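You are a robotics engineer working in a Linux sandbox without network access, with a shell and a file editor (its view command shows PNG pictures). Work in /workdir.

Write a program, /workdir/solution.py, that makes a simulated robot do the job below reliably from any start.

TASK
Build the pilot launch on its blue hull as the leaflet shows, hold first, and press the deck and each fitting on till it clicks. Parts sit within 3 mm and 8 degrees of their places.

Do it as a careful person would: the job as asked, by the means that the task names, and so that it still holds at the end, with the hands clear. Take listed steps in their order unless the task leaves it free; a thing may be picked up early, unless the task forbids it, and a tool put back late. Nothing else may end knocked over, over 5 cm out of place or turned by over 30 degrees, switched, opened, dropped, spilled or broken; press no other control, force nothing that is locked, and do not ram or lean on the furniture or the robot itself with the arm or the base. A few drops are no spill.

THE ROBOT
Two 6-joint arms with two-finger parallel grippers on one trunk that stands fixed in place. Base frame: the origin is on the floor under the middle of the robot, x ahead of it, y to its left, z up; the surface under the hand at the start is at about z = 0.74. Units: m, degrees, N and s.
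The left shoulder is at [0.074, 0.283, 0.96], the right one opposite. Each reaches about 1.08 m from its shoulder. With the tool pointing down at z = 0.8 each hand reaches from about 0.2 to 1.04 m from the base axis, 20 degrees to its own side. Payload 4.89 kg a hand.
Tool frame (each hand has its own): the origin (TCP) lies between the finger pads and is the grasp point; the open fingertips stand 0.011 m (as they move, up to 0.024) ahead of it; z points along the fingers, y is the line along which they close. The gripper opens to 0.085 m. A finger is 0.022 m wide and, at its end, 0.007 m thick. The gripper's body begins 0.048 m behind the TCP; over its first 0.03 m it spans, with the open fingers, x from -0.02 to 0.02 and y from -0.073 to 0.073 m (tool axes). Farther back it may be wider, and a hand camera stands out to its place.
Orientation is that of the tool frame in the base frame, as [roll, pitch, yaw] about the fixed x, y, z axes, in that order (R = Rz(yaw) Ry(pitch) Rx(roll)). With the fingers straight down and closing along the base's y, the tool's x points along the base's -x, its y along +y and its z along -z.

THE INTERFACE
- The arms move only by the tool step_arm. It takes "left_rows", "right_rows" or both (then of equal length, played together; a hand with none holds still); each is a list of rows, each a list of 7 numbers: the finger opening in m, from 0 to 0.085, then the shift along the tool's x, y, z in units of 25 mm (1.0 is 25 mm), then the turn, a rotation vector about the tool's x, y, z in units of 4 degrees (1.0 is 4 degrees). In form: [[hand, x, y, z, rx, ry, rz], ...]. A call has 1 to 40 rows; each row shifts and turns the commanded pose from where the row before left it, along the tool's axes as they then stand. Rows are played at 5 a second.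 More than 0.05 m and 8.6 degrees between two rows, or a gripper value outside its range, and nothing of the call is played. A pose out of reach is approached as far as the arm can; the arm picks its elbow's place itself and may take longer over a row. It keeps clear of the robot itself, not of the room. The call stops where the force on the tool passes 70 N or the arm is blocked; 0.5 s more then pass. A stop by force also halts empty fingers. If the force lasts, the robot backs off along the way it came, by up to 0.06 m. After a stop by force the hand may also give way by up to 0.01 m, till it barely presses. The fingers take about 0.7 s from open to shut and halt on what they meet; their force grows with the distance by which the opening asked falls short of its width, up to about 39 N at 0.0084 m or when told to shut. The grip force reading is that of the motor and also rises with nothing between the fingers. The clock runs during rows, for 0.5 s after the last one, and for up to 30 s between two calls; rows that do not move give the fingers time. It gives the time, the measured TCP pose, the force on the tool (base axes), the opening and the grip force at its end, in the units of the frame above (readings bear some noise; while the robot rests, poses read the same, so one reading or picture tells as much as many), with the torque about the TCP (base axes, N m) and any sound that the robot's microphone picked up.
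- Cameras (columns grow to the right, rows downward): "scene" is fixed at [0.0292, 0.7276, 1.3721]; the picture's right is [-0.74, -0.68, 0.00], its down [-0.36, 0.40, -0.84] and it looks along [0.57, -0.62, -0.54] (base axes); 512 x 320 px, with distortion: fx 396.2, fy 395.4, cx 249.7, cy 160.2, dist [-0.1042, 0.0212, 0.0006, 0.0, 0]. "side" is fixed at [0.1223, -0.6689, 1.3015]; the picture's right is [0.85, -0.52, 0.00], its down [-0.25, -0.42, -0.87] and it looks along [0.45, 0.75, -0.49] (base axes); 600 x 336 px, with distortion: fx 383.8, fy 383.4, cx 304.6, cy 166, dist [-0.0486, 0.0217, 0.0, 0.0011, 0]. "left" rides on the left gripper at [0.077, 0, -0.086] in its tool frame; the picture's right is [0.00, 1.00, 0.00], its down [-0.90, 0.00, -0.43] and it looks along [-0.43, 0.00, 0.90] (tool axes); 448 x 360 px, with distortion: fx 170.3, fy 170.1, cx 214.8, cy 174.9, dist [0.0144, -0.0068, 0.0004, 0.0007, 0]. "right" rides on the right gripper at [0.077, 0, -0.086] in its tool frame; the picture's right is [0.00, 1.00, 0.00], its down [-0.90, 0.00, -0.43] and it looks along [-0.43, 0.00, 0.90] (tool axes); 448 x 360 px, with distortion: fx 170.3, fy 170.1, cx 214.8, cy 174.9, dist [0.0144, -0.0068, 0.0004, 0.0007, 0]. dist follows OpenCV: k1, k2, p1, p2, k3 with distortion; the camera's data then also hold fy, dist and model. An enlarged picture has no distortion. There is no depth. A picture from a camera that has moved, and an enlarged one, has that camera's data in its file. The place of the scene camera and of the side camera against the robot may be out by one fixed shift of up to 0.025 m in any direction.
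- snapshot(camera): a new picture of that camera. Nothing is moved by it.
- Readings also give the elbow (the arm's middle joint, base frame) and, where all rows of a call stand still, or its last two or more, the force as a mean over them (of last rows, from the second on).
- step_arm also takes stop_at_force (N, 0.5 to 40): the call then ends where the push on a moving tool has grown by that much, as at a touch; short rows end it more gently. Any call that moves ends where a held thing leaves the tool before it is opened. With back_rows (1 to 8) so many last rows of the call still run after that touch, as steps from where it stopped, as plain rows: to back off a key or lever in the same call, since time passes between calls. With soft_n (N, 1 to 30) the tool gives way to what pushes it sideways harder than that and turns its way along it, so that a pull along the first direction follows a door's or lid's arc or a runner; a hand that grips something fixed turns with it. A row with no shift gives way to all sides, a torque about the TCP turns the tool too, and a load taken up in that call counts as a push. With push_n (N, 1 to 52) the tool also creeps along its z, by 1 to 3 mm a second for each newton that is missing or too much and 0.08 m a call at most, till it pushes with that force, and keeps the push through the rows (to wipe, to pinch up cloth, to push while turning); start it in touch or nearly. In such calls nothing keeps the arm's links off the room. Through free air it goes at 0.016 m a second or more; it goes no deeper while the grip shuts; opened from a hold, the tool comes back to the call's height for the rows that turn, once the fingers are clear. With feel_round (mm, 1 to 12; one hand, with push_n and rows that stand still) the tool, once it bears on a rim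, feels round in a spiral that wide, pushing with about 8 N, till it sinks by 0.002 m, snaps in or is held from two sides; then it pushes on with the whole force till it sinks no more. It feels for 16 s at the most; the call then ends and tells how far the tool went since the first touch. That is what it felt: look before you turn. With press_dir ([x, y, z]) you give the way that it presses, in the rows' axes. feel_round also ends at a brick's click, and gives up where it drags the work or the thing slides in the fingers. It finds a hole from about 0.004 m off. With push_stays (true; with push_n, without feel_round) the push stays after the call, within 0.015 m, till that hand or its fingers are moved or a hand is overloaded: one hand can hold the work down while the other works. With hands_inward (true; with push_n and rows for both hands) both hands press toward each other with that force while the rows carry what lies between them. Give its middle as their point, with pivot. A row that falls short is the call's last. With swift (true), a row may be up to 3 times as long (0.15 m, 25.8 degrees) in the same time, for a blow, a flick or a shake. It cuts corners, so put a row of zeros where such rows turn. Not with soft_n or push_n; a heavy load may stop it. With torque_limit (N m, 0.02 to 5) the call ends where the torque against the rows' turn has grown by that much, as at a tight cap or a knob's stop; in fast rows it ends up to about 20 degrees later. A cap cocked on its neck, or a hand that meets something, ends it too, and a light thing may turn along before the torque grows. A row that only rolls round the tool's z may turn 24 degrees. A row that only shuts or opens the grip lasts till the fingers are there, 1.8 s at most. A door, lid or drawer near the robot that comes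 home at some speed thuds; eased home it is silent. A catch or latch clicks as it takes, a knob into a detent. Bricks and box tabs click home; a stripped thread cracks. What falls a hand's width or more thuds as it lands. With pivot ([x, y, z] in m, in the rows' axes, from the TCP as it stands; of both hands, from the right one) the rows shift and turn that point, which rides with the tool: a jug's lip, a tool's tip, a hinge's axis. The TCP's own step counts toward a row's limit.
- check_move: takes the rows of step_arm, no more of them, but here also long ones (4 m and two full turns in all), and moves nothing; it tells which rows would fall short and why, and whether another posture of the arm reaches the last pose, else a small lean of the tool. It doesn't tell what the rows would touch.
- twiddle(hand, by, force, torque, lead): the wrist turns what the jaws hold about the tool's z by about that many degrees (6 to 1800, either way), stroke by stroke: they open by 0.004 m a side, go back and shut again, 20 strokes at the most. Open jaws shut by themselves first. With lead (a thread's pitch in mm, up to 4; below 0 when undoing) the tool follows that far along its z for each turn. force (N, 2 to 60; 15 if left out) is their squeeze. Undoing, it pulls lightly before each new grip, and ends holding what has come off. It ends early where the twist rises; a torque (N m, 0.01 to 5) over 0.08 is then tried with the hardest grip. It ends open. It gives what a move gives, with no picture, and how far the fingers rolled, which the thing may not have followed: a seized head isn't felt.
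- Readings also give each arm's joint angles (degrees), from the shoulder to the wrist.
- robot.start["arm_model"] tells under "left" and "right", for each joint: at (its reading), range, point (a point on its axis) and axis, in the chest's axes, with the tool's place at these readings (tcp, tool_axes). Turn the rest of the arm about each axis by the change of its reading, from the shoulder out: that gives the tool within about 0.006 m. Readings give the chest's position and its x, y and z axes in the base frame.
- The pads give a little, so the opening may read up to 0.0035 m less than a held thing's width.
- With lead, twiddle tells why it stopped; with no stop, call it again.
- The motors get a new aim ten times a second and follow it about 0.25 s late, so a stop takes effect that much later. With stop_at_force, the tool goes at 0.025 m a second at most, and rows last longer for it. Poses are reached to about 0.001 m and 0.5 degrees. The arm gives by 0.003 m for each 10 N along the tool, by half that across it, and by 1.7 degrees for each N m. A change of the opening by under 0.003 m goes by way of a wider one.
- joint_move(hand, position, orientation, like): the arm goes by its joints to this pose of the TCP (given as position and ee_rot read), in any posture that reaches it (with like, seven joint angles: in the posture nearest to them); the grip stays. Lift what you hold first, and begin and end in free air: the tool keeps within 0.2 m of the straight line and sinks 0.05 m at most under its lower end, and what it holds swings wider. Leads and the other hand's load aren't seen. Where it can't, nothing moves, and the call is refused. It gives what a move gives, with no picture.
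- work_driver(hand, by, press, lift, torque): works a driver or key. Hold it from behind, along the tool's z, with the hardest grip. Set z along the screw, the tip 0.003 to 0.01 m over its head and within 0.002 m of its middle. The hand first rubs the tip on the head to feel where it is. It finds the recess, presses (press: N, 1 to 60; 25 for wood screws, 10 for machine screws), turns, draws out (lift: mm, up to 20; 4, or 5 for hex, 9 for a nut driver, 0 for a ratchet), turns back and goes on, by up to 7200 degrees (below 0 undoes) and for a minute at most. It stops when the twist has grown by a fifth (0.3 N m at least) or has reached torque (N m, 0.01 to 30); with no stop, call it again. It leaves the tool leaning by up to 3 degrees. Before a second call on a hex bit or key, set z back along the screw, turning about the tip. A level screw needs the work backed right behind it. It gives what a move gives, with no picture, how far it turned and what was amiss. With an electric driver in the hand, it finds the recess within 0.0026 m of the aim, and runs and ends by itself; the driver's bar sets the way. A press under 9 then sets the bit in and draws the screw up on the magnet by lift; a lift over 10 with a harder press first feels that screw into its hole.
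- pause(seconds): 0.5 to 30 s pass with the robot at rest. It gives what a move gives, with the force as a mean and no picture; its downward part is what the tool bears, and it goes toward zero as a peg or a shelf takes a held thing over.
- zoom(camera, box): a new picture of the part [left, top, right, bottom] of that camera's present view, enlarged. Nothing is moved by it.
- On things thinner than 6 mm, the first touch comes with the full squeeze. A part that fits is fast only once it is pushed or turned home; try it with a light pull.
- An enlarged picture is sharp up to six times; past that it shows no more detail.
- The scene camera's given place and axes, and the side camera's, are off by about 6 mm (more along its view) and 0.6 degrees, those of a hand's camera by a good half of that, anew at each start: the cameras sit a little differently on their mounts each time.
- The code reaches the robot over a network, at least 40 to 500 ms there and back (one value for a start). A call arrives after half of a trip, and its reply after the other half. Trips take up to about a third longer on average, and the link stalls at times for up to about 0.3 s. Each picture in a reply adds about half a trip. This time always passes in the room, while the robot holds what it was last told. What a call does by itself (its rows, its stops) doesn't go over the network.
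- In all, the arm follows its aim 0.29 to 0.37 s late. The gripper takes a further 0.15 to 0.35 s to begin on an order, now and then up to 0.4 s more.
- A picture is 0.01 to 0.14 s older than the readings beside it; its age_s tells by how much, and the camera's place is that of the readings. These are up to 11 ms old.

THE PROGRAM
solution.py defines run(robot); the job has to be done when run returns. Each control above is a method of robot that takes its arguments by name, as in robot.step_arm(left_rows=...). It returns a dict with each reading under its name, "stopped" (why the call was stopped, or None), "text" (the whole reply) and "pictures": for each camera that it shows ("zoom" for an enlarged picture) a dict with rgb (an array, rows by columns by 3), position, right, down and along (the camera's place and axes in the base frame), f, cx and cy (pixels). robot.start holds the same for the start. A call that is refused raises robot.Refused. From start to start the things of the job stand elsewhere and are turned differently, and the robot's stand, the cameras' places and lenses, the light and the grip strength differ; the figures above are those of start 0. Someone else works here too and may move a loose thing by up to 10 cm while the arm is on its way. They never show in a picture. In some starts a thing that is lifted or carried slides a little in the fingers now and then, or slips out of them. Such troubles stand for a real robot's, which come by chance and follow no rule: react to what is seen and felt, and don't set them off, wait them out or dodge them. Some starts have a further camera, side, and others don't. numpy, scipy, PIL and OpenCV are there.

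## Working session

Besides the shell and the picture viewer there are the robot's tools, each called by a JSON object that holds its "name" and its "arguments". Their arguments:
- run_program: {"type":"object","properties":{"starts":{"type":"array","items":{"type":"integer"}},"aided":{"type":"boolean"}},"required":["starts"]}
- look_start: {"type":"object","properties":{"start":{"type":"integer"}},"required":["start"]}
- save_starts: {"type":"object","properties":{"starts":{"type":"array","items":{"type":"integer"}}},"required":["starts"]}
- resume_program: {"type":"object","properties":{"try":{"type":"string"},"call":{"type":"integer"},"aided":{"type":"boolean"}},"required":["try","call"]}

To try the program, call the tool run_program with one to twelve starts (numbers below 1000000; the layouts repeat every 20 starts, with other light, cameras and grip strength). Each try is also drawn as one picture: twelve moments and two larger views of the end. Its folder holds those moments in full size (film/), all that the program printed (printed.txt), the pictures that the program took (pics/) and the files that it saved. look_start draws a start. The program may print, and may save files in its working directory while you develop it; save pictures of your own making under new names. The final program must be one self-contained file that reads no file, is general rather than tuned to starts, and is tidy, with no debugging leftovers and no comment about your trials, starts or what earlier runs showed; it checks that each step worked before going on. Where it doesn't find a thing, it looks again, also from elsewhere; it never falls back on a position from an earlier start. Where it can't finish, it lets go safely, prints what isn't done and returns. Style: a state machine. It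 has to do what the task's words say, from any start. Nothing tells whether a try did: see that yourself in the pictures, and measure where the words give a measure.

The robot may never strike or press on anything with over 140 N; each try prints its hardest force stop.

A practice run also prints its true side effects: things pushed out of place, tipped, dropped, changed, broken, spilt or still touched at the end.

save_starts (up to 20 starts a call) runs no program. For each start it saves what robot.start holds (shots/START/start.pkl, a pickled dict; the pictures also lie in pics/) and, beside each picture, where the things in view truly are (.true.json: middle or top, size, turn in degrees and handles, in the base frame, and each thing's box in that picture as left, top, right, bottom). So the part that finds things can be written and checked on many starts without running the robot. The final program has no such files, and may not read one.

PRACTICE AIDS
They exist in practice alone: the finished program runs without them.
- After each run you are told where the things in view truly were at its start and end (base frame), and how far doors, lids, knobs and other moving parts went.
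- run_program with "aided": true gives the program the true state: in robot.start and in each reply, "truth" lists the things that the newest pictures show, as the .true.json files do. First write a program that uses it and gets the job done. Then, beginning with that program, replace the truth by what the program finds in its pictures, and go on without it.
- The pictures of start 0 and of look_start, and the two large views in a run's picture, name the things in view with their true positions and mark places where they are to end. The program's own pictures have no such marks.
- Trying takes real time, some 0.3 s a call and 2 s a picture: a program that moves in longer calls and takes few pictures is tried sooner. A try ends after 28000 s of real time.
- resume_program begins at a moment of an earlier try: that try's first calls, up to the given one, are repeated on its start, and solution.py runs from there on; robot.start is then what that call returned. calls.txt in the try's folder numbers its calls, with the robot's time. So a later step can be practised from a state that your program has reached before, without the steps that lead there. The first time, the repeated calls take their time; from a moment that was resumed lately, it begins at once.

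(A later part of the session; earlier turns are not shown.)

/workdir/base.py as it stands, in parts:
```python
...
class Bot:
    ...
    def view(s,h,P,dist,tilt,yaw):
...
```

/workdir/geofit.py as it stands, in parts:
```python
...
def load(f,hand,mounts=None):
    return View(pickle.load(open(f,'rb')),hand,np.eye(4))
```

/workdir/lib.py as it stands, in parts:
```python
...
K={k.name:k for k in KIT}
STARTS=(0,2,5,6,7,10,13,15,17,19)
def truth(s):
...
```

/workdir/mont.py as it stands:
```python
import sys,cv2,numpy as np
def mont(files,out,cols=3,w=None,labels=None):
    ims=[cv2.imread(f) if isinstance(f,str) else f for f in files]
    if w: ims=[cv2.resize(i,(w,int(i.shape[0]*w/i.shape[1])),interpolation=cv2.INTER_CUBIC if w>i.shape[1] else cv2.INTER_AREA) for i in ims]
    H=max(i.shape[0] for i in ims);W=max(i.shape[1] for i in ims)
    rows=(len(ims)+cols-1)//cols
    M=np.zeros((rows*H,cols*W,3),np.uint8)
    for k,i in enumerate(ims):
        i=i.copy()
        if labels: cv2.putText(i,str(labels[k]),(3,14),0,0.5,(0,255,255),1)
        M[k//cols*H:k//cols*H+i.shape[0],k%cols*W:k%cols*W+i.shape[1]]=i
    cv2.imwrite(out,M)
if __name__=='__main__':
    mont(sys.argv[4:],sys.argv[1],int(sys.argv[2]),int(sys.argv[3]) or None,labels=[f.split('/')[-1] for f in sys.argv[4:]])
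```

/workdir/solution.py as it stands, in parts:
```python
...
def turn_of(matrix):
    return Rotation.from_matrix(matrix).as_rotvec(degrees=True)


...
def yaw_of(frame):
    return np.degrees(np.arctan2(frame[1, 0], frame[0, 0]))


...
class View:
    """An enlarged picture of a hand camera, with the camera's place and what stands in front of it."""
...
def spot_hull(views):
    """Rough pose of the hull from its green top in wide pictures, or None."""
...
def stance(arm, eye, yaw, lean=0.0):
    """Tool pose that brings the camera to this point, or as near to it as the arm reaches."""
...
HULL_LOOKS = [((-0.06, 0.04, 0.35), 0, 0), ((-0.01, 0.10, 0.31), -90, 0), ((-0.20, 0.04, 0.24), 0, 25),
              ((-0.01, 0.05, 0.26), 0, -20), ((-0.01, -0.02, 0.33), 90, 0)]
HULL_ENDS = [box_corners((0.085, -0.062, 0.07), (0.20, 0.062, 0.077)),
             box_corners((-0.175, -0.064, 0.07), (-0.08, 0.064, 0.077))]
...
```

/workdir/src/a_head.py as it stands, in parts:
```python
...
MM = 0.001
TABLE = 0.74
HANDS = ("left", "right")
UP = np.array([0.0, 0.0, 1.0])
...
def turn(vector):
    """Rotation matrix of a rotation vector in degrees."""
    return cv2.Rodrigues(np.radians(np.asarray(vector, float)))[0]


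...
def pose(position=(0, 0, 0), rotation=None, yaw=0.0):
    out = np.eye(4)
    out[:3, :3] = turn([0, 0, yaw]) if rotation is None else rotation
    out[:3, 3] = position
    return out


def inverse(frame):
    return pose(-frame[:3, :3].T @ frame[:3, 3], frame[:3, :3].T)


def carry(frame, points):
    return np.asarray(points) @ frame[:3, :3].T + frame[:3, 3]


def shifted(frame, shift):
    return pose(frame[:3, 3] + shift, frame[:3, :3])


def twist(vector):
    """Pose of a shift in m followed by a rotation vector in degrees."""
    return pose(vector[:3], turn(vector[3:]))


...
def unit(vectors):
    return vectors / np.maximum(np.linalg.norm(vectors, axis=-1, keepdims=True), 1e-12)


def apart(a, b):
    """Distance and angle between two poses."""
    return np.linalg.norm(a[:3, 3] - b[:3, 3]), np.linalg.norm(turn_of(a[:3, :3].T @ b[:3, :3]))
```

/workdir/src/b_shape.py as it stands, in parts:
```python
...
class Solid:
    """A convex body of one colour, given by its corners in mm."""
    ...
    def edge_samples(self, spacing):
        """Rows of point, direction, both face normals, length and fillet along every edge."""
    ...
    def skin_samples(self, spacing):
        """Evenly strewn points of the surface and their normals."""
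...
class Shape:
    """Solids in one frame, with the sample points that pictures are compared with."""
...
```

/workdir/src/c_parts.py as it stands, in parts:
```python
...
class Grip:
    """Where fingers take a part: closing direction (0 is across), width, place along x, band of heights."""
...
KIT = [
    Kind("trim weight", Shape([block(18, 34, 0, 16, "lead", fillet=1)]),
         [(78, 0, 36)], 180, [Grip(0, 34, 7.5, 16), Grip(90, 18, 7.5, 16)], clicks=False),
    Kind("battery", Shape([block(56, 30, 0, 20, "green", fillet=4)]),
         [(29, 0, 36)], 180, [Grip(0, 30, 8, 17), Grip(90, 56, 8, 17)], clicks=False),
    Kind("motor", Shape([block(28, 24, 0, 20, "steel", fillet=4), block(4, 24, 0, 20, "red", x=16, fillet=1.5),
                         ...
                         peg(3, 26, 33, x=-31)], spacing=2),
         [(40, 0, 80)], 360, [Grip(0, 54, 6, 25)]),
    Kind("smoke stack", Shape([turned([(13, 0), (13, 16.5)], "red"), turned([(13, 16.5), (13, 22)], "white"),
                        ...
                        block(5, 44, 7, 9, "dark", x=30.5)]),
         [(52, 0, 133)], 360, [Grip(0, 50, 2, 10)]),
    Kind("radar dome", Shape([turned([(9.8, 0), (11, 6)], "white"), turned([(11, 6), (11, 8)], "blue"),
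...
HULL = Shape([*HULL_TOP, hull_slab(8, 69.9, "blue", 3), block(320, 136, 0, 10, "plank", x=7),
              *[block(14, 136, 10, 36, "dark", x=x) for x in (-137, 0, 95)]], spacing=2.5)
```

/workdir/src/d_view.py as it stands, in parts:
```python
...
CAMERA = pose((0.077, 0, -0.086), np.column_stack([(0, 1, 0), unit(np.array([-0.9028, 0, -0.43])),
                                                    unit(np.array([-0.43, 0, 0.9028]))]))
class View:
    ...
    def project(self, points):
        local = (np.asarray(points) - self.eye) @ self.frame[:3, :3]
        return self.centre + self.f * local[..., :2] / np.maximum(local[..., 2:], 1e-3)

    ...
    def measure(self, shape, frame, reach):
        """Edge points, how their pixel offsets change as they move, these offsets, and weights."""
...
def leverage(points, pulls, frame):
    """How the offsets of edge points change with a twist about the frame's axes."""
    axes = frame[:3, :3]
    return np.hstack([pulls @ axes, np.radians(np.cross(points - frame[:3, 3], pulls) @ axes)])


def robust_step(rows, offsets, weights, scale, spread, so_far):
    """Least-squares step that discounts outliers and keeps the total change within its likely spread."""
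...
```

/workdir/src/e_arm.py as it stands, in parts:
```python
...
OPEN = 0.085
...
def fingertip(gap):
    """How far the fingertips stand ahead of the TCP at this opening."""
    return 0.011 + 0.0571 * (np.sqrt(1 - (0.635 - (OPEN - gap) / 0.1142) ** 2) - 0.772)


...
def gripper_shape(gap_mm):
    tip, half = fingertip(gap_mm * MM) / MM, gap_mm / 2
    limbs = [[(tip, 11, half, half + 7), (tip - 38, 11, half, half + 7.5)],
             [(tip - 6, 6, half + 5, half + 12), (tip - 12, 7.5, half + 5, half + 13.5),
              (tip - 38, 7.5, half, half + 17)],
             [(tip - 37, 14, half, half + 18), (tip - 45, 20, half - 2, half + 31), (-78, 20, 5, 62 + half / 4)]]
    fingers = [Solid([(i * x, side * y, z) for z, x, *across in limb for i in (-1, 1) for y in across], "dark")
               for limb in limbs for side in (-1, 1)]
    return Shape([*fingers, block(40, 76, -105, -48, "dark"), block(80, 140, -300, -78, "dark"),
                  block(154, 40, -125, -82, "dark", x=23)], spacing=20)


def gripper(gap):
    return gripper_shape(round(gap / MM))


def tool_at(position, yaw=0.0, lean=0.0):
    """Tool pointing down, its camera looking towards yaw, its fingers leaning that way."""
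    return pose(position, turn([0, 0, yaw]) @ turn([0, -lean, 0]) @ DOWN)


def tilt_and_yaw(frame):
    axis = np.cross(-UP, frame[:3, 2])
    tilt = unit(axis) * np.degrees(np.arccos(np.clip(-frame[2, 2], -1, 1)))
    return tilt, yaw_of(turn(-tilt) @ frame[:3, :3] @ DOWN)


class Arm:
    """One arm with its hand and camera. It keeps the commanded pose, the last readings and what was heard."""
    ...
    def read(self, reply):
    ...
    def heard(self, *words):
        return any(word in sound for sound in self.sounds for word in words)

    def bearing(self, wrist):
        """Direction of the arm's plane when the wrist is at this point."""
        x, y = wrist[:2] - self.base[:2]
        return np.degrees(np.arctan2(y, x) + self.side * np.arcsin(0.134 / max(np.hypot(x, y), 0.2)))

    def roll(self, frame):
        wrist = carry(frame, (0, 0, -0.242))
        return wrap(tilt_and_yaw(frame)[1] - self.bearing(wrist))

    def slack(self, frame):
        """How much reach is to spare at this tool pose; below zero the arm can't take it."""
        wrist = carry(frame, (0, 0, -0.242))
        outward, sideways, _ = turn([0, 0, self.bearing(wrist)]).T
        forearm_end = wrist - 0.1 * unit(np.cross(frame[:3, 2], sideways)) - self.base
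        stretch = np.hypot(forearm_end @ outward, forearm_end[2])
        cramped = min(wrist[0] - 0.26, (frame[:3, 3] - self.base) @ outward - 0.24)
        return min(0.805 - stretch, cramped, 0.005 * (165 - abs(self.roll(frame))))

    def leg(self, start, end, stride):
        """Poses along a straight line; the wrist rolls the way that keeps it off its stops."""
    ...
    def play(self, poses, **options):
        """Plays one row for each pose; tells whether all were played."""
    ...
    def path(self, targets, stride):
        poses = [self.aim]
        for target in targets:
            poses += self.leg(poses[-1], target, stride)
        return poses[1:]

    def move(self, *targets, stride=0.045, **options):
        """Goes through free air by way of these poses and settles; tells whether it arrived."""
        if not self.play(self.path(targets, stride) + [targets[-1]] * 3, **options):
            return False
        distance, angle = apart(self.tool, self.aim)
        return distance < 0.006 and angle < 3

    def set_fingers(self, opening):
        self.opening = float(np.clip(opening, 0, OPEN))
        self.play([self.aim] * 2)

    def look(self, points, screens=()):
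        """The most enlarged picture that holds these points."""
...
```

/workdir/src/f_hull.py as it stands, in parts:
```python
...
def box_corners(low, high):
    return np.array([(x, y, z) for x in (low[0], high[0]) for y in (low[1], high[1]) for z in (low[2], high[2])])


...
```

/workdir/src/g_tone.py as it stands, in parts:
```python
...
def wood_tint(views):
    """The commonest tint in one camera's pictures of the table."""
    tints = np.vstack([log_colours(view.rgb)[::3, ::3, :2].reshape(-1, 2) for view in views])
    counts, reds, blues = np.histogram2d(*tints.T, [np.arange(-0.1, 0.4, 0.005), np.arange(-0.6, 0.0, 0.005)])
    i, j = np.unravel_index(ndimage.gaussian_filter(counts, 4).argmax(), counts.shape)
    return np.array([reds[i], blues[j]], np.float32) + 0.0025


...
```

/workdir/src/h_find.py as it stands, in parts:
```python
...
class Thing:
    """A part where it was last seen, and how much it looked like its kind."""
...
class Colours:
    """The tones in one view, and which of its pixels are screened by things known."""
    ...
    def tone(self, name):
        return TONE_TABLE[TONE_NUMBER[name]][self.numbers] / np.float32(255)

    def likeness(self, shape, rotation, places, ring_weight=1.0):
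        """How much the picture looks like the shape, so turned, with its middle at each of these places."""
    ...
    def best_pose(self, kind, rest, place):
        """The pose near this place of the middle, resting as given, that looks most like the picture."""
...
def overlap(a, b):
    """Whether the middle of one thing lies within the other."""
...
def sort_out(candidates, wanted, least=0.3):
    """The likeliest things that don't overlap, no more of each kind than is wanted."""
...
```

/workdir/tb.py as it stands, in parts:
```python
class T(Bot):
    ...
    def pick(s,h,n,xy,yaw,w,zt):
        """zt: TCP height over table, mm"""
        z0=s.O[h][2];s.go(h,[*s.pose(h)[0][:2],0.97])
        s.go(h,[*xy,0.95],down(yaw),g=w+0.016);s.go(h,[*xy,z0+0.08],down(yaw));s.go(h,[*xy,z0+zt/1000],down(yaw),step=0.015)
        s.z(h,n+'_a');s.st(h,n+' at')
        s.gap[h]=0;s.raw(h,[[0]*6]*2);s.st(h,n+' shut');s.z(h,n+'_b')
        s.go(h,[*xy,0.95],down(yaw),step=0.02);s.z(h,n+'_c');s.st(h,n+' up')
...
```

View /workdir/pics/a.png

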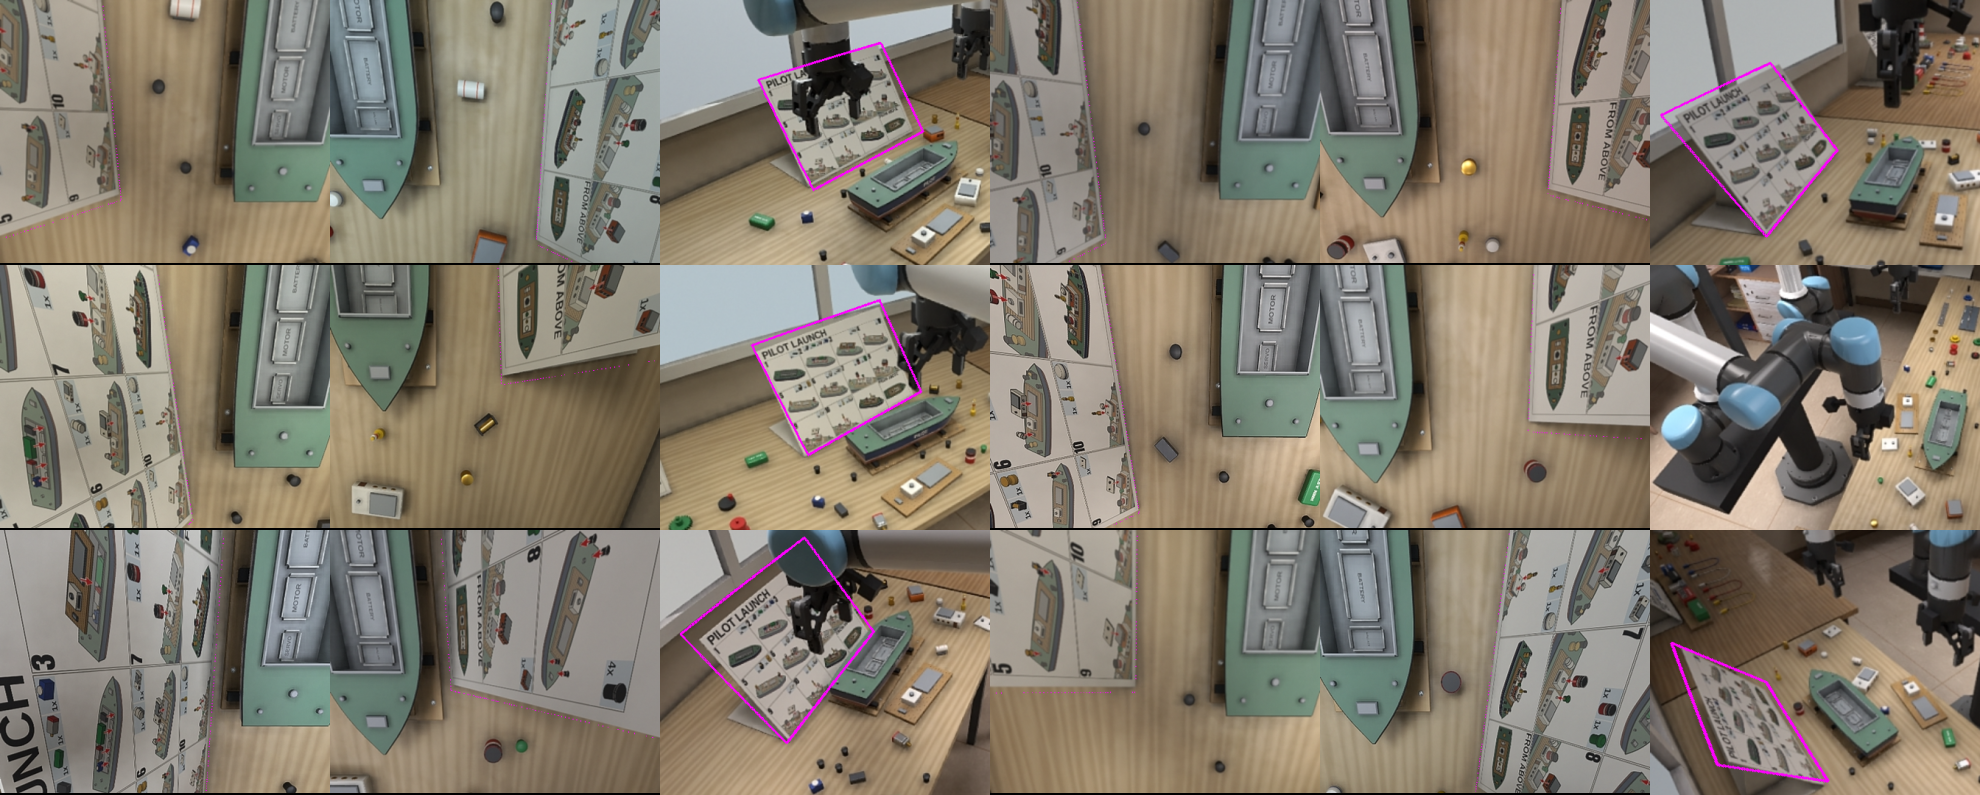

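```bash
cd /workdir && cat > src/i_fit.py <<'EOF'


# ---------------------------------------------------------------- measuring a part closely

def surroundings(shape, frame, margin):
    return carry(frame, box_corners(shape.low - margin, shape.high + margin))


def fit_edges(view, shape, frame, pivot, spread, reaches):
    """Moves the shape about the pivot's axes till its outline lies on edges; also gives the share that does."""
    total, spread, held = np.zeros(6), np.array(spread, float) + 1e-7, inverse(pivot) @ frame
    per_mm = MM * view.f / np.linalg.norm(view.eye - carry(frame, shape.middle))
    for reach in reaches:
        moved = pivot @ twist(total)
        points, pulls, offsets, clear, lengths = view.measure(shape, moved @ held, max(reach * per_mm, 1.2))
        if len(points) < 8:
            return frame, 0.0
        total += robust_step(leverage(points, pulls, moved), offsets, clear * lengths / 10,
                             max(0.7 * reach * per_mm, 1), spread, total)
    met = np.average((np.abs(offsets) < max(0.4 * per_mm, 1)) * clear, weights=lengths)
    return pivot @ twist(total) @ held, met


def fit_standing(view, kind, frame):
    """Refines the place and yaw of a part that rests on a level floor."""
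    spread = (0.003, 0.003, 0, 0, 0, 6 if kind.period or frame[2, 2] < 0.9 else 0)
    return fit_edges(view, kind.shape, frame, pose(carry(frame, kind.shape.middle)), spread, (1.5, 1, 0.7, 0.4, 0.3))


def pinpoint(view, tint, thing):
    """The thing as a close view shows it near where it was last seen, with its ends told apart."""
    kind, colours = thing.kind, Colours(view, tint)
    rest = thing.frame[:3, :3]
    frames = [fit_standing(view, kind, colours.best_pose(kind, rest, thing.middle).frame)[0]]
    if kind.period == 360:
        middle = pose(carry(frames[0], kind.shape.middle))
        frames.append(fit_standing(view, kind, middle @ pose(yaw=180) @ inverse(middle) @ frames[0])[0])
    return max((Thing(kind, frame, colours.likeness(kind.shape, frame[:3, :3], carry(frame, [kind.shape.middle]))[0])
                for frame in frames), key=lambda thing: thing.likeness)


def fit_held(view, kind, frame):
    """Refines the pose of a part between the fingers, where it can slide along the pads and swing."""
    spread = (0.002, 0.0003, 0.001, 0.5, 2, 0.5 if kind.period else 0)
    return fit_edges(view, kind.shape, frame, view.tool, spread, (1.5, 1, 0.7, 0.4, 0.3))
EOF
cat > src/j_room.py <<'EOF'


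# ---------------------------------------------------------------- room to move

LEAFLET = Shape([Solid([(x, y, z) for x, z in ((-2, 0), (182, 265), (190, 265), (190, 0)) for y in (-222, 222)],
                       "white")], spacing=3)


def spot_leaflet(pictures, hull):
    """Pose of the leaflet from its lower edge on the table behind the hull, or None."""
    cell = 0.004
    xs, ys = hull[0, 3] + np.arange(0, 0.4, cell), hull[1, 3] + np.arange(-0.5, 0.5, cell)
    grid = np.stack([*np.meshgrid(xs, ys, indexing="ij"), np.full((len(xs), len(ys)), TABLE)], -1)
    covered, seen = np.zeros((2, len(xs), len(ys)), np.float32)
    for colours in pictures:
        pixels = colours.view.project(grid).astype(np.float32)
        covered += cv2.remap((1 - 2 * colours.tone("wood")) * colours.open, pixels, None, cv2.INTER_LINEAR)
        seen += cv2.remap(colours.open.astype(np.float32), pixels, None, cv2.INTER_LINEAR)
    covered /= np.maximum(seen, 1)
    patch = np.stack(np.meshgrid(np.arange(-26, 27) * cell, np.arange(-68, 69) * cell, indexing="ij"), -1)
    best, found = 0.3, None
    for yaw in range(-20, 21):
        x, y = np.moveaxis(patch @ turn([0, 0, yaw])[:2, :2], -1, 0)
        edge = (abs(x) < 0.016) * (abs(y) < 0.26) * np.where((x > 0) & (abs(y) < 0.22), 1, -1)
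        match = cv2.filter2D(covered, -1, (edge / abs(edge).sum()).astype(np.float32), borderType=cv2.BORDER_CONSTANT)
        i, j = np.unravel_index(match.argmax(), match.shape)
        if match[i, j] > best:
            best, found = match[i, j], pose(grid[i, j], yaw=yaw)
    return found


@lru_cache(maxsize=None)
def cloud(shape):
    """Points all over a shape; the hull's hold is left open."""
    points = np.vstack([shape.skin, shape.edges[:, :3]])
    if shape is HULL:
        points = points[(np.abs(points[:, :2]) > (0.097, 0.041)).any(1)]
    return points


@lru_cache(maxsize=20)
def hand_cloud(gap_mm):
    points = np.vstack([part for solid in gripper_shape(gap_mm).solids
                        for part in (solid.edge_samples(3 * MM)[:, :3], solid.skin_samples(6 * MM)[0])])
    return points[(points[:, 2] > -0.13) | (np.arange(len(points)) % 5 == 0)]


class Relief:
    """The heights of all that stands on the table, widened by a few margins."""
    CELL, CORNER, SIZE = 0.002, np.array([0.1, -0.9]), np.array([650, 900])
    MARGINS = (1, 2, 4, 7)

    def __init__(self, bodies):
        points = np.vstack([carry(frame, cloud(shape)) for shape, frame in bodies])
        heights = np.full(self.SIZE, TABLE, np.float32)
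        np.maximum.at(heights, self.cells(points), points[:, 2])
        self.layers = [cv2.dilate(heights, cv2.getStructuringElement(cv2.MORPH_ELLIPSE, (2 * margin + 1,) * 2))
                       for margin in self.MARGINS]

    def cells(self, points):
        return tuple(((points[:, :2] - self.CORNER) / self.CELL).astype(int).clip(0, self.SIZE - 1).T)

    def headroom(self, points):
        """How far these points are above everything, for each of the margins."""
        cells = self.cells(points)
        return np.array([(points[:, 2] - layer[cells]).min() for layer in self.layers])

    def safe_height(self, arm, tool, load):
        """The least height of this tool pose at which the hand, its load and the forearm pass over everything."""
        hand = hand_cloud(round(max(arm.gap, arm.opening) / MM))
        points = np.vstack([carry(tool, hand), carry(tool, load), arm.forearm(tool)])
        return tool[2, 3] - (points[:, 2] - self.layers[-1][self.cells(points)]).min() + 0.018

    def raised(self, arm, tool, load):
        return shifted(tool, UP * max(0, self.safe_height(arm, tool, load) - tool[2, 3]))

    def route(self, arm, target, load, stride):
        """Poses that rise, cross over everything as low as is safe and come down on the target; None if none do."""
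        routes = []
        for pull in (0, 0.12, 0.24):
            crossing = [arm.aim, *arm.path([target], stride)]
            if pull:
                halfway = crossing[len(crossing) // 2]
                inward = unit((arm.rest[:3, 3] - halfway[:3, 3]) * (1, 1, 0))
                crossing = [arm.aim, *arm.path([shifted(halfway, pull * inward), target], stride)]
            need = np.array([max(self.safe_height(arm, tool, load), tool[2, 3]) for tool in crossing])
            rows_off = np.abs(np.subtract.outer(*[np.arange(len(need))] * 2))
            heights = (need - 0.02 * (rows_off - 1).clip(0)).max(1)
            crossing = [shifted(tool, UP * (height - tool[2, 3])) for tool, height in zip(crossing, heights)]
            if min(arm.slack(tool) for tool in crossing[1:]) > 0:
                routes.append((heights.max() + pull / 3, crossing))
                if heights.max() < max(heights[0], heights[-1], TABLE + 0.2) + 0.03:
                    break
        if not routes:
            return None
        crossing = min(routes, key=lambda route: route[0])[1]
        return [*arm.leg(arm.aim, crossing[0], stride), *crossing, crossing[-1], *arm.leg(crossing[-1], target, stride)]
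EOF
cat > src/k_plan.py <<'EOF'


# ---------------------------------------------------------------- choosing arm and grip

PICK_PLAY, RELEASE_PLAY = 0.013, 0.007
NO_LOAD = np.zeros((0, 3))


@dataclass(eq=False)
class Plan:
    """Which arm takes a thing, the tool's pose in the thing's frame, and where the thing goes."""
    arm: Arm
    thing: Thing
    grip: Grip
    hold: np.ndarray
    goal: np.ndarray
    cost: float
    final: bool = True


def hold_of(grip, yaw, lean):
    """Tool pose in a part's frame, with the lowest corner of the fingertips at the grip's lower limit."""
    middle = (grip.low + grip.high) / 2
    beyond = (middle - grip.low - 11 * abs(np.sin(np.radians(lean)))) / np.cos(np.radians(lean))
    return tool_at((grip.x * MM, 0, middle * MM), yaw, lean) @ pose((0, 0, beyond * MM - fingertip(grip.width * MM)))


def alike(kind):
    """The turns about its own upright after which a part looks the same."""
    return [pose(yaw=yaw) for yaw in range(0, 360, kind.period or 15)]


def lookout(tool):
    """The pose from which the camera checks a place before the fingers go down to it."""
    return shifted(tool @ pose((0, 0, -0.05)), 0.025 * UP)


def awkwardness(arm, tool, gap, relief):
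    """What speaks against this tool pose: little reach, little room, a wrist far round; infinite if it can't be."""
    slack = min(arm.slack(tool), arm.slack(lookout(tool)))
    if slack < 0.006:
        return np.inf
    points = np.vstack([carry(tool, hand_cloud(round(gap / MM))), arm.forearm(tool)])
    room = (np.inf, 4, 2, 0.7, 0)[np.sum(relief.headroom(points) > 0.7 * MM)]
    across = max(0, -arm.side * tool[1, 3])
    return room + 80 * max(0, 0.04 - slack) + (arm.roll(tool) / 150) ** 2 + 3 * across


def pick_cost(arm, tool, grip, relief):
    cost = awkwardness(arm, tool, grip.width * MM + PICK_PLAY, relief)
    if cost < np.inf:
        foot = np.append(tool[:2, 3], TABLE + 0.005)
        sight = np.linspace(foot, carry(lookout(tool), CAMERA[:3, 3]), 40)
        distance, angle = apart(arm.tool, lookout(tool))
        cost += 3 * np.sum(relief.headroom(sight)[[0, 2]] < 0) + 0.5 * (distance > 0.03 or angle > 10)
    return cost


def best_plan(arms, thing, goals, relief, leans):
    """The least awkward way for one arm to take the thing and put it at one of the goals, or None."""
    kind, best = thing.kind, None
    for lean in leans:
        for arm in arms:
            for number, grip in enumerate(kind.grips):
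                for yaw in (grip.angle, grip.angle + 180)[:1 + (kind.period == 360)]:
                    cost = (lean / 16) ** 2 + abs(lean) / 12 + 1.5 * number
                    if best and cost >= best.cost:
                        continue
                    hold = hold_of(grip, yaw, lean)
                    picks = [(pick_cost(arm, thing.frame @ spin @ hold, grip, relief), spin) for spin in alike(kind)]
                    extra, spin = min(picks, key=lambda pick: pick[0])
                    cost += extra
                    if cost >= (best.cost if best else np.inf):
                        continue
                    gap = grip.width * MM + RELEASE_PLAY
                    extra, goal = min(((awkwardness(arm, goal @ hold, gap, relief), goal) for goal in goals),
                                      key=lambda place: place[0])
                    if cost + extra < (best.cost if best else np.inf):
                        best = Plan(arm, thing, grip, spin @ hold, goal @ inverse(spin), cost + extra)
    return best


def plan_fitting(arms, thing, seat, relief):
    return best_plan(arms, thing, [seat @ spin for spin in alike(thing.kind)], relief, (0, 10, -10, 20, -20))


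def free_spots(shape, relief, table, near):
    """Places within the known stretch of table, the roomiest and nearest first."""
    planes = ConvexHull(table).equations
    low, high = table.min(0), table.max(0)
    spots = np.mgrid[low[0]:high[0]:0.015, low[1]:high[1]:0.015, TABLE:TABLE + 1].reshape(3, -1).T
    spots = spots[(spots[:, :2] @ planes[:, :2].T + planes[:, 2]).max(1) < -0.015]
    room = ndimage.distance_transform_edt(relief.layers[1] < TABLE + MM)[relief.cells(spots)] * Relief.CELL
    cost = np.linalg.norm(spots[:, :2] - near, axis=1) - 8 * np.minimum(room, shape.radius + 0.05)
    return spots[np.argsort(cost)]


def plan_relay(arms, thing, relief, table):
    """A way to stand the thing on a free spot that both arms reach well, or None."""
    shape = thing.kind.shape
    for spot in free_spots(shape, relief, table, arms[0].base[:2] * (1, 0) + (0.45, 0))[:60:10]:
        goals = [pose(spot, yaw=yaw) for yaw in range(0, 360, 30)]
        goals = [goal for goal in goals if relief.headroom(carry(goal, cloud(shape)))[-1] > -MM]
        plan = goals and best_plan(arms, thing, goals, relief, (0, 10, -10, 20, -20, 30, -30, 40, -40))
        if plan:
            plan.final = False
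            return plan
    return None
EOF
python3 - <<'EOF'
import re
p='/workdir/src/e_arm.py';s=open(p).read()
s=s.replace('''    def slack(self, frame):
        """How much reach is to spare at this tool pose; below zero the arm can't take it."""
        wrist = carry(frame, (0, 0, -0.242))
        outward, sideways, _ = turn([0, 0, self.bearing(wrist)]).T
        forearm_end = wrist - 0.1 * unit(np.cross(frame[:3, 2], sideways)) - self.base
        stretch = np.hypot(forearm_end @ outward, forearm_end[2])
''','''    def wrist_joints(self, frame):
        """The wrist's two corners at this tool pose, and the level axes along and across the arm's plane."""
        wrist = carry(frame, (0, 0, -0.242))
        outward, sideways, _ = turn([0, 0, self.bearing(wrist)]).T
        return wrist, wrist - 0.1 * unit(np.cross(frame[:3, 2], sideways)), outward, sideways

    def forearm(self, frame):
        """Points under the wrist and the near half of the forearm at this tool pose."""
        wrist, corner, outward, sideways = self.wrist_joints(frame)
        end = corner + 0.134 * self.side * sideways
        line = np.vstack([np.linspace(a, b, 8) for a, b in ((wrist, corner), (corner, end), (end, end - 0.3 * outward))])
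        return np.vstack([line + 0.055 * (way - UP) for way in (outward, -outward, sideways, -sideways)])

    def slack(self, frame):
        """How much reach is to spare at this tool pose; below zero the arm can't take it."""
        wrist, corner, outward, _ = self.wrist_joints(frame)
        stretch = np.hypot((corner - self.base) @ outward, corner[2] - self.base[2])
''')
s=s.replace('''    def move(self, *targets, stride=0.045, **options):
        """Goes through free air by way of these poses and settles; tells whether it arrived."""
        if not self.play(self.path(targets, stride) + [targets[-1]] * 3, **options):
            return False
        distance, angle = apart(self.tool, self.aim)
        return distance < 0.006 and angle < 3
''','''    def follow(self, poses):
        """Goes along these poses through free air and comes to rest; tells whether it arrived."""
        if not self.play(poses + poses[-1:] * 2):
            return False
        distance, angle = apart(self.tool, self.aim)
        return distance < 0.012 and angle < 4

    def move(self, target, stride=0.045):
        return self.follow(self.path([target], stride))

    def settle(self, target, tolerance=0.5 * MM):
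        """Corrects the tool's pose by its readings till it is at the target."""
        for _ in range(4):
            self.aim = self.tool
            distance, angle = apart(self.tool, target)
            if distance < tolerance and angle < 0.4:
                break
            if not self.move(target, 0.01):
                return False
        self.aim = self.tool
        return True

    def feel_down(self, height, stride, force):
        """Lowers the tool to this height, or till it meets this force; tells whether it got there."""
        target = shifted(self.aim, UP * (height - self.aim[2, 3]))
        return self.play(self.path([target], stride) + [target], stop_at_force=force)

    def press(self, force, **options):
        down = [float(v) for v in -UP @ self.tool[:3, :3]]
        self.play([self.aim] * 8, push_n=force, press_dir=down, **options)
''')
open(p,'w').write(s)
EOF
cat > plantest.py <<'EOF'
from lib import *
import time
class R:pass
extra=pickle.load(open('extra.pkl','rb'));leaf=pickle.load(open('leaf.pkl','rb'))
for s in STARTS:
    r=R();r.start=pickle.load(open(f'shots/{s}/start.pkl','rb'));arms=[Arm(r,h) for h in HANDS]
    hull=pickle.load(open('cal2.pkl','rb'))[s][0];t0=time.time()
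    loose=[Thing(k,F) for k,F in truth(s)];have={t.kind.name for t in loose}
    loose+=[Thing(K[n],F) for n,F in extra[s] if n not in have]
    table=np.array([t.middle[:2] for t in loose]);fitted=[];o=[]
    for k in KIT:
        seats=sorted([hull@pose(np.array(x)*MM) for x in k.seats],key=lambda F:F[1,3])
        for S in seats:
            c=[t for t in loose if t.kind is k]
            if not c:o.append(k.name+' MISSING');continue
            t=min(c,key=lambda t:t.middle[1]);loose.remove(t)
            rel=Relief([(HULL,hull),(LEAFLET,leaf[s])]+[(x.kind.shape,x.frame) for x in loose+fitted])
            p=plan_fitting(arms,t,S,rel);tag=''
            if not p:
                p=plan_relay(arms,t,rel,table);tag='RELAY '
                if p:
                    q=plan_fitting(arms,Thing(k,p.goal),S,rel);tag+='%s then %s '%(p.goal[:2,3].round(2),q and round(q.cost,1))
            if not p:o.append(k.name+' NONE');continue
            a=p.arm;a.opening=a.gap=p.grip.width*MM;a.aim=t.frame@p.hold;load=carry(inverse(p.hold),cloud(k.shape))
            rt=rel.route(a,rel.raised(a,p.goal@p.hold,load),load,.025)
            lean=np.linalg.norm(tilt_and_yaw(a.aim)[0])
            if tag or p.cost>4 or lean>1 or rt is None or p.grip is not k.grips[0] or max(x[2,3] for x in rt)>.95:
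                o.append('%s%s %s c%.1f lean%.0f g%d z%s'%(tag,k.name,a.hand[0],p.cost,lean,p.grip.angle,rt and '%.2f'%max(x[2,3] for x in rt)))
            fitted.append(Thing(k,S))
    print(s,'%.1fs'%(time.time()-t0),'; '.join(o))
EOF
python3 plantest.py
```

```text
0 2.5s RELAY [0.45 0.13] then 1.8 life raft l c2.0 lean0 g90 z0.88; RELAY [0.43 0.04] then 1.1 cabin l c8.6 lean30 g0 z0.80; vent r c2.8 lean10 g0 z0.90
2 2.2s vent r c2.6 lean10 g0 z0.90
5 2.3s battery l c4.7 lean0 g0 z0.87; bollard l c2.7 lean10 g0 z0.90; winch r c4.4 lean0 g90 z0.86; life raft r c5.9 lean20 g0 z0.90; smoke stack r c2.1 lean10 g0 z0.90; vent r c2.9 lean10 g0 z0.90; roof r c5.8 lean0 g0 z0.92; mast l c4.4 lean0 g0 z0.95
6 2.2s bollard l c4.6 lean10 g0 z0.87; winch r c5.3 lean10 g90 z0.87; towing post r c9.2 lean20 g0 z0.89; cabin r c2.6 lean10 g0 z0.88
7 2.3s trim weight l c4.0 lean10 g0 z0.87; deck l c3.4 lean0 g0 z0.87; winch l c6.9 lean0 g0 z0.88; towing post r c6.5 lean20 g0 z0.89; life raft r c5.4 lean20 g0 z0.90; wheelhouse l c11.0 lean20 g0 z0.92; radar dome r c2.6 lean10 g0 z0.94; mast r c4.1 lean10 g0 z0.95
10 2.2s trim weight l c6.7 lean10 g0 z0.87; smoke stack r c1.9 lean10 g0 z0.90
13 2.0s trim weight l c4.4 lean10 g0 z0.87; bollard r c5.6 lean10 g0 z0.87; bollard l c3.1 lean10 g0 z0.89; winch r c7.1 lean10 g90 z0.86; smoke stack r c3.2 lean10 g0 z0.90; vent r c2.6 lean10 g0 z0.90
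15 2.2s 
17 2.2s trim weight l c6.5 lean10 g0 z0.87; motor l c2.9 lean10 g0 z0.87; bollard r c3.5 lean10 g0 z0.87; vent r c2.6 lean10 g0 z0.90
19 2.2s RELAY [0.59 0.26] then 2.7 servo l c7.2 lean30 g0 z0.81; bollard l c4.0 lean0 g0 z0.89; bollard l c5.2 lean20 g0 z0.89; winch r c4.1 lean10 g0 z0.87; towing post r c4.1 lean10 g0 z0.89; vent r c8.3 lean20 g0 z0.91
```

```bash
cd /workdir && python3 - <<'EOF'
p='/workdir/src/c_parts.py';s=open(p).read()
s=s.replace("360, [Grip(0, 54, 6, 25)])","360, [Grip(0, 54, 8, 25, x) for x in (0, 22, -22)])")
s=s.replace("360, [Grip(0, 50, 2, 10)])","360, [Grip(0, 50, 2, 10, x) for x in (0, 12, -12)])")
open(p,'w').write(s)
p='/workdir/src/k_plan.py';s=open(p).read()
s=s.replace("0.013, 0.007","0.010, 0.007").replace("1.5 * number","1.5 * (number > 0)")
open(p,'w').write(s)
p='/workdir/src/e_arm.py';s=open(p).read()
s=s.replace("""[(tip - 37, 14, half, half + 18), (tip - 45, 20, half - 2, half + 31), (-78, 20, 5, 62 + half / 4)]]""",
"""[(tip - 37, 14, half, half + 18), (tip - 45, 14, half - 2, half + 31), (-78, 14, 5, 62 + half / 4)],
             [(tip - 37, 14, half, half + 14), (tip - 45, 20, half - 2, half + 16), (-78, 20, 5, 30)]]""")
open(p,'w').write(s)
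EOF
cat > src/z_main.py <<'EOF'


# ---------------------------------------------------------------- the job

STATIONS = [(0.14, 0.12), (-0.15, 0.12), (-0.15, 0.36), (0.14, 0.36)]
TRIES_PER_PART = 10


class Builder:
    """The state machine. Each state is a method that does one step, checks it and returns the next state."""

    def __init__(self, robot):
        self.robot = robot
        self.arms = [Arm(robot, hand) for hand in HANDS]
        self.hull = self.leaflet = self.table = self.plan = None
        self.places = [(kind, pose(np.array(seat) * MM)) for kind in KIT for seat in sorted(kind.seats)]
        self.loose, self.fitted = [], []
        self.tries = 0
        self.trouble = None

    def run(self):
        state = self.find_hull
        while state:
            try:
                state = state()
            except self.robot.Refused as refusal:
                self.trouble = f"a call was refused ({refusal})"
                state = None if state == self.finish else self.finish

    # What is known of the table

    def fixtures(self):
        return [(shape, frame) for shape, frame in ((HULL, self.hull), (LEAFLET, self.leaflet)) if frame is not None]

    def bodies(self, without=None):
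        things = [thing for thing in self.loose + self.fitted if thing is not without]
        return self.fixtures() + [(thing.kind.shape, thing.frame) for thing in things]

    def bodies_near(self, thing):
        """What may stand between the thing and a camera close over it."""
        return [(shape, frame) for shape, frame in self.bodies(thing)
                if np.linalg.norm(carry(frame, shape.middle) - thing.middle)
                < shape.radius + thing.kind.shape.radius + 0.03]

    def load(self):
        return carry(inverse(self.plan.hold), cloud(self.plan.thing.kind.shape))

    # Moves that several states share

    def travel(self, arm, target, load=NO_LOAD):
        """Takes the hand over everything to the target, or to a safe height above it."""
        for other in self.arms:
            if other is not arm and apart(other.tool, other.rest)[0] > 0.03:
                self.park(other)
        relief = Relief(self.bodies())
        route = relief.route(arm, relief.raised(arm, target, load), load, 0.025 if len(load) else 0.04)
        return route is not None and arm.follow(route)

    def park(self, arm):
        route = Relief(self.bodies()).route(arm, arm.rest, NO_LOAD, 0.04) if self.hull is not None else None
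        arm.follow(route or arm.path([arm.rest], 0.04))

    def tiles(self, arm, middle):
        """The colours of four overlapping pictures of the table round this point."""
        for x in (-0.075, 0.075):
            for y in (-0.06, 0.06):
                yield arm.look(middle + (x, y, 0) + box_corners((-0.11, -0.09, 0), (0.11, 0.09, 0)), self.fixtures())

    def give_up(self, trouble):
        self.trouble = trouble
        return self.finish

    # States

    def find_hull(self):
        views = [View(self.robot.start["pictures"][arm.hand], arm.tool, arm.mount, [(gripper(arm.gap), arm.tool)])
                 for arm in self.arms]
        self.hull = spot_hull(views)
        return self.calibrate if self.hull is not None else self.give_up("the hull wasn't found")

    def calibrate(self):
        albums, tiles, wides = [], [], []
        self.park(self.arms[1])
        for arm in self.arms:
            album, mirror = [], np.array([1, arm.side, 1])
            for offset, yaw, lean in HULL_LOOKS:
                arm.move(stance(arm, self.hull[:3, 3] + mirror * offset, arm.side * yaw, lean))
                album += [arm.look(carry(self.hull, end)) for end in HULL_ENDS]
            for station in STATIONS:
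                middle = self.hull[:3, 3] + mirror * (*station, 0)
                arm.move(stance(arm, middle + mirror * (0, -0.04, 0.40), 90 * arm.side))
                album.append(arm.look(middle + box_corners((-0.19, -0.16, 0), (0.19, 0.16, 0))))
                tiles += [(arm, view) for view in self.tiles(arm, middle)]
            wides += [(arm, view) for view in album[-len(STATIONS):]]
            arm.tint = wood_tint(album[-len(STATIONS):])
            albums.append(album)
            arm.move(arm.rest)
        self.hull, mounts, met = calibrate(albums, self.hull)
        for arm, mount in zip(self.arms, mounts):
            arm.mount = mount
        for arm, view in wides + tiles:
            view.frame, view.screens = view.tool @ CAMERA @ arm.mount, [view.screens[0], (HULL, self.hull)]
        self.leaflet = spot_leaflet([Colours(view, arm.tint) for arm, view in wides], self.hull)
        candidates = []
        for arm, view in tiles:
            view.screens[1:] = self.fixtures()
            colours = Colours(view, arm.tint)
            candidates += [thing for kind in KIT for thing in colours.candidates(kind, TABLE)]
        self.loose = sort_out(candidates, [kind for kind, _ in self.places])
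        self.table = np.array([self.hull[:2, 3], *[thing.middle[:2] for thing in self.loose]])
        return self.choose

    def choose(self):
        if not self.places:
            return self.finish
        kind = self.places[0][0]
        self.tries += 1
        if self.tries > TRIES_PER_PART:
            return self.give_up(f"the {kind.name} wouldn't go in place")
        things = [thing for thing in self.loose if thing.kind is kind]
        if not things:
            return self.give_up(f"the {kind.name} wasn't found")
        self.plan = self.plan_for(min(things, key=lambda thing: carry(inverse(self.hull), thing.middle)[0]))
        return self.approach if self.plan else self.give_up(f"the {kind.name} is out of reach")

    def plan_for(self, thing):
        relief = Relief(self.bodies(thing))
        return (plan_fitting(self.arms, thing, self.hull @ self.places[0][1], relief)
                or plan_relay(self.arms, thing, relief, self.table))

    def approach(self):
        arm, thing = self.plan.arm, self.plan.thing
        arm.opening = self.plan.grip.width * MM + PICK_PLAY
        if not self.travel(arm, lookout(thing.frame @ self.plan.hold)):
            return self.choose
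        view = arm.look(surroundings(thing.kind.shape, thing.frame, 0.015), self.bodies_near(thing))
        seen = pinpoint(view, arm.tint, thing)
        self.loose.remove(thing)
        if seen.likeness < 0.35:
            self.missing = thing
            return self.search
        self.loose.append(seen)
        before, self.plan = thing.frame @ self.plan.hold, self.plan_for(seen)
        if not self.plan or self.plan.arm is not arm:
            return self.choose
        distance, angle = apart(before, seen.frame @ self.plan.hold)
        return self.grasp if distance < 0.012 and angle < 16 else self.choose

    def search(self):
        arm, lost = self.plan.arm, self.missing
        middle = np.append(lost.middle[:2], TABLE)
        arm.opening = OPEN
        self.travel(arm, stance(arm, middle + (-0.04, 0, 0.40), 0))
        candidates = [thing for view in self.tiles(arm, middle)
                      for thing in Colours(view, arm.tint).candidates(lost.kind, TABLE)
                      if not any(overlap(thing, other) for other in self.loose)]
        self.loose += sort_out(candidates, [lost.kind])
        return self.choose

    def grasp(self):
        plan = self.plan
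        arm, thing, width = plan.arm, plan.thing, plan.grip.width * MM
        pick = thing.frame @ plan.hold
        above = shifted(pick, UP * (thing.kind.shape.high[2] + 0.004))
        arm.opening = width + PICK_PLAY
        if not (arm.move(above, 0.02) and arm.settle(above, MM) and arm.feel_down(pick[2, 3], 0.005, 5)
                and arm.settle(pick)):
            arm.move(shifted(arm.aim, 0.05 * UP), 0.02)
            return self.choose
        view = arm.look(surroundings(thing.kind.shape, thing.frame, 0.006))
        thing.frame, _ = fit_standing(view, thing.kind, thing.frame)
        arm.set_fingers(0)
        if abs(arm.gap - width) > 0.004:
            arm.set_fingers(width + PICK_PLAY)
            return self.choose
        self.loose.remove(thing)
        plan.hold = shifted(plan.hold, plan.hold[:3, 0] * (inverse(thing.frame @ plan.hold) @ arm.tool)[0, 3])
        return self.carry_over

    def carry_over(self):
        plan = self.plan
        arm, kind = plan.arm, plan.thing.kind
        self.travel(arm, plan.goal @ plan.hold, self.load())
        if arm.gap < 0.6 * plan.grip.width * MM:
            self.missing = Thing(kind, arm.tool @ inverse(plan.hold))
            return self.search
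        frame = arm.tool @ inverse(plan.hold)
        view = arm.look(surroundings(kind.shape, frame, 0.008))
        frame, _ = fit_held(view, kind, frame)
        return self.insert if plan.final else self.set_down

    def set_down(self):
        plan = self.plan
        arm, goal = plan.arm, plan.goal @ plan.hold
        arm.move(shifted(goal, 0.01 * UP), 0.015)
        arm.settle(shifted(goal, 0.01 * UP), MM)
        arm.feel_down(goal[2, 3] - 0.003, MM, 2)
        self.let_go()
        self.loose.append(Thing(plan.thing.kind, plan.goal))
        return self.choose

    def let_go(self):
        arm = self.plan.arm
        arm.play([shifted(arm.aim, UP * max(0, arm.force[2] - 1) / 2300)])
        arm.set_fingers(self.plan.grip.width * MM + RELEASE_PLAY)
        arm.move(shifted(arm.aim, UP * (self.plan.thing.kind.shape.high[2] + 0.02)), 0.012)

    def insert(self):
        plan = self.plan
        arm, kind, goal = plan.arm, plan.thing.kind, plan.goal @ plan.hold
        arm.settle(shifted(goal, UP * (arm.tool[2, 3] - goal[2, 3])), MM)
        arm.feel_down(goal[2, 3] + 0.010, 0.005, 5)
        arm.settle(shifted(goal, 0.010 * UP))
        arm.sounds.clear()
        arm.feel_down(goal[2, 3] - 0.004, MM, 8 if kind.clicks else 3)

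        def home():
            return arm.heard("snap", "click") if kind.clicks else arm.tool[2, 3] - goal[2, 3] < 0.002

        if not home() and kind.clicks:
            arm.press(18)
        if not home():
            arm.press(25 if kind.clicks else 8, feel_round=3)
        if not home():
            self.tries += 2
            arm.move(shifted(goal, 0.03 * UP), 0.005)
            if self.tries > TRIES_PER_PART:
                return self.give_up(f"the {kind.name} wouldn't go in place")
            return self.carry_over
        self.let_go()
        return self.inspect

    def inspect(self):
        plan = self.plan
        arm, kind = plan.arm, plan.thing.kind
        thing = Thing(kind, plan.goal)
        self.fitted.append(thing)
        yaw = tilt_and_yaw(arm.tool)[1]
        self.travel(arm, stance(arm, thing.middle + turn([0, 0, yaw]) @ (-0.035, 0, 0.18), yaw))
        view = arm.look(surroundings(kind.shape, plan.goal, 0.01))
        fit_standing(view, kind, plan.goal)
        self.places.pop(0)
        self.tries = 0
        return self.choose

    def finish(self):
        for arm in self.arms:
            self.park(arm)
        if self.places:
            print(f"Not done, as {self.trouble}:", ", ".join(kind.name for kind, _ in self.places))
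        else:
            print("The pilot launch is built.")


def run(robot):
    Builder(robot).run()
EOF
cat > dev/log.py <<'EOF'


import pickle as _pickle, traceback as _tb, time as _time
_T=[0.0]
_ev=open('events.txt','w')
def _say(*a):
    _ev.write(' '.join(str(x) for x in a)+'\n');_ev.flush()
def _r(v,n=1):return '['+' '.join('%.*f'%(n,x) for x in v)+']'
class _Logged:
    def __init__(s,robot):
        s._r=robot;s.start=robot.start;s.Refused=robot.Refused;s.n=0
        s._f=open('log.pkl','wb');_pickle.dump(('start',{},dict(robot.start)),s._f)
    def __getattr__(s,name):
        def call(**kw):
            s.n+=1
            try:r=getattr(s._r,name)(**kw)
            except s._r.Refused as e:
                _pickle.dump((name,kw,('refused',str(e))),s._f);s._f.flush();print('REFUSED',name,e);raise
            d=dict(r)
            if name!='zoom':d.pop('pictures',None)
            _pickle.dump((name,kw,d),s._f);s._f.flush();_T[0]=r.get('time_s',_T[0])
            if name=='step_arm':
                h='left' if 'left_rows' in kw else 'right';o={k:v for k,v in kw.items() if not k.endswith('rows') and k!='press_dir'}
                x=[l[:110] for l in r['text'].split('\n') if not l.startswith(('left_','right_','chest','time_s'))]
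                if o or x:_say('     #%d'%s.n,h[0],len(kw[h+'_rows']),o,_r(np.array(r[h+'_position'])*1e3),'F',_r(r.get(h+'_mean force') or r[h+'_contact_force']),'gap %.1f'%(r[h+'_finger_gap']*1e3),*x)
            return r
        return call
_fits=open('fits.pkl','wb');_B=[None,'']
def _wrap_fit(name):
    f=globals()[name]
    def g(view,kind,frame,*a,**k):
        out=f(view,kind,frame,*a,**k);d=inverse(view.tool)@out[0]@inverse(frame)@view.tool
        m=carry(frame,kind.shape.middle);dm=(carry(out[0],kind.shape.middle)-m)@view.tool[:3,:3]
        _say('    ',name,kind.name,'d',_r(dm*1e3,2),_r(turn_of(d[:3,:3])),'met %.2f'%out[1])
        _pickle.dump(dict(state=_B[1],fn=name,kind=kind.name,frame=frame,out=out,n=_B[0].robot.n,tool=view.tool,cam=view.frame,gap=_B[0].plan.arm.gap,tint=_B[0].plan.arm.tint,hand=_B[0].plan.arm.hand),_fits);_fits.flush()
        return out
    globals()[name]=g
for _n in('fit_standing','fit_held'):_wrap_fit(_n)
_pin=pinpoint
def pinpoint(view,tint,thing,*a,**k):
    out=_pin(view,tint,thing,*a,**k);_say('     pinpoint like %.2f'%out.likeness,'moved %.1f mm %.0f deg'%(apart(thing.frame,out.frame)[0]*1e3,apart(thing.frame,out.frame)[1]));return out
_cal=calibrate
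def calibrate(*a):
    out=_cal(*a);_say('     hull',_r(out[0][:3,3],4),'%.2f'%yaw_of(out[0]),'met %.2f'%out[2]);return out
def _wrap_state(name):
    f=getattr(Builder,name)
    def g(self):
        _B[:]=self,name;p=self.plan;t=''
        if name=='approach':
            T=p.thing.frame@p.hold;t='%s %s at %s like %.2f cost %.1f lean %.0f grip %d/%d final %s'%(p.thing.kind.name,p.arm.hand,_r(p.thing.middle,3),p.thing.likeness,p.cost,np.linalg.norm(tilt_and_yaw(T)[0]),p.grip.angle,p.grip.x,p.final)
        if name in('insert','set_down'):t='goal '+_r((p.goal@p.hold)[:3,3]*1e3)
        _say('%.0fs #%d'%(_T[0],self.robot.n),name,t);return f(self)
    setattr(Builder,name,g)
import re as _re
for _n,_f in list(vars(Builder).items()):
    if callable(_f) and _f.__code__.co_argcount==1 and _n not in('run','fixtures','load','let_go','holding','missing_kinds','seat'):_wrap_state(_n)
_run=run
def run(robot):
    try:_run(_Logged(robot))
    except Exception:print(_tb.format_exc());_say(_tb.format_exc())
    print('sim %.0f s, cpu %.0f s'%(_T[0],_time.process_time()))
EOF
cat > mk.sh <<'EOF'
#!/bin/sh
cd /workdir
if [ "$1" = final ]; then cat src/*.py > solution.py; else cat src/*.py dev/log.py > solution.py; fi
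python3 -c "import ast;ast.parse(open('solution.py').read())" && wc -l solution.py
EOF
chmod +x mk.sh; python3 plantest.py; ./mk.sh
```

```text
0 2.5s RELAY [0.45 0.13] then 1.8 life raft l c2.0 lean0 g90 z0.88; cabin l c4.6 lean10 g0 z0.89; vent r c2.8 lean10 g0 z0.90
2 2.1s vent r c2.5 lean10 g0 z0.90
5 2.2s battery l c4.7 lean0 g0 z0.87; bollard l c2.7 lean10 g0 z0.90; life raft r c5.9 lean20 g0 z0.90; smoke stack r c2.1 lean10 g0 z0.90; vent r c2.9 lean10 g0 z0.90; roof r c5.8 lean0 g0 z0.92; mast l c4.4 lean0 g0 z0.95
6 2.2s bollard l c4.6 lean10 g0 z0.87; winch r c5.3 lean10 g90 z0.87; towing post r c9.2 lean20 g0 z0.89; cabin r c2.6 lean10 g0 z0.89
7 2.3s trim weight l c4.0 lean10 g0 z0.87; deck l c3.4 lean0 g0 z0.87; towing post r c6.5 lean20 g0 z0.89; life raft r c5.4 lean20 g0 z0.90; wheelhouse l c9.0 lean20 g0 z0.92; radar dome r c2.6 lean10 g0 z0.94; mast r c4.1 lean10 g0 z0.95
10 2.1s trim weight l c6.7 lean10 g0 z0.87; smoke stack r c1.9 lean10 g0 z0.90
13 2.0s trim weight l c4.4 lean10 g0 z0.87; bollard r c5.6 lean10 g0 z0.87; bollard l c3.0 lean10 g0 z0.89; winch r c7.1 lean10 g90 z0.86; smoke stack r c3.2 lean10 g0 z0.90; vent r c2.6 lean10 g0 z0.90
15 2.1s 
17 2.2s trim weight l c5.2 lean10 g0 z0.87; motor l c2.9 lean10 g0 z0.87; bollard r c3.5 lean10 g0 z0.87; vent r c2.6 lean10 g0 z0.90
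19 2.2s servo l c8.3 lean20 g0 z0.87; bollard l c4.0 lean0 g0 z0.89; bollard l c5.2 lean20 g0 z0.89; winch r c4.1 lean10 g0 z0.87; towing post r c4.1 lean10 g0 z0.89; vent r c8.3 lean20 g0 z0.91
1441 solution.py
```

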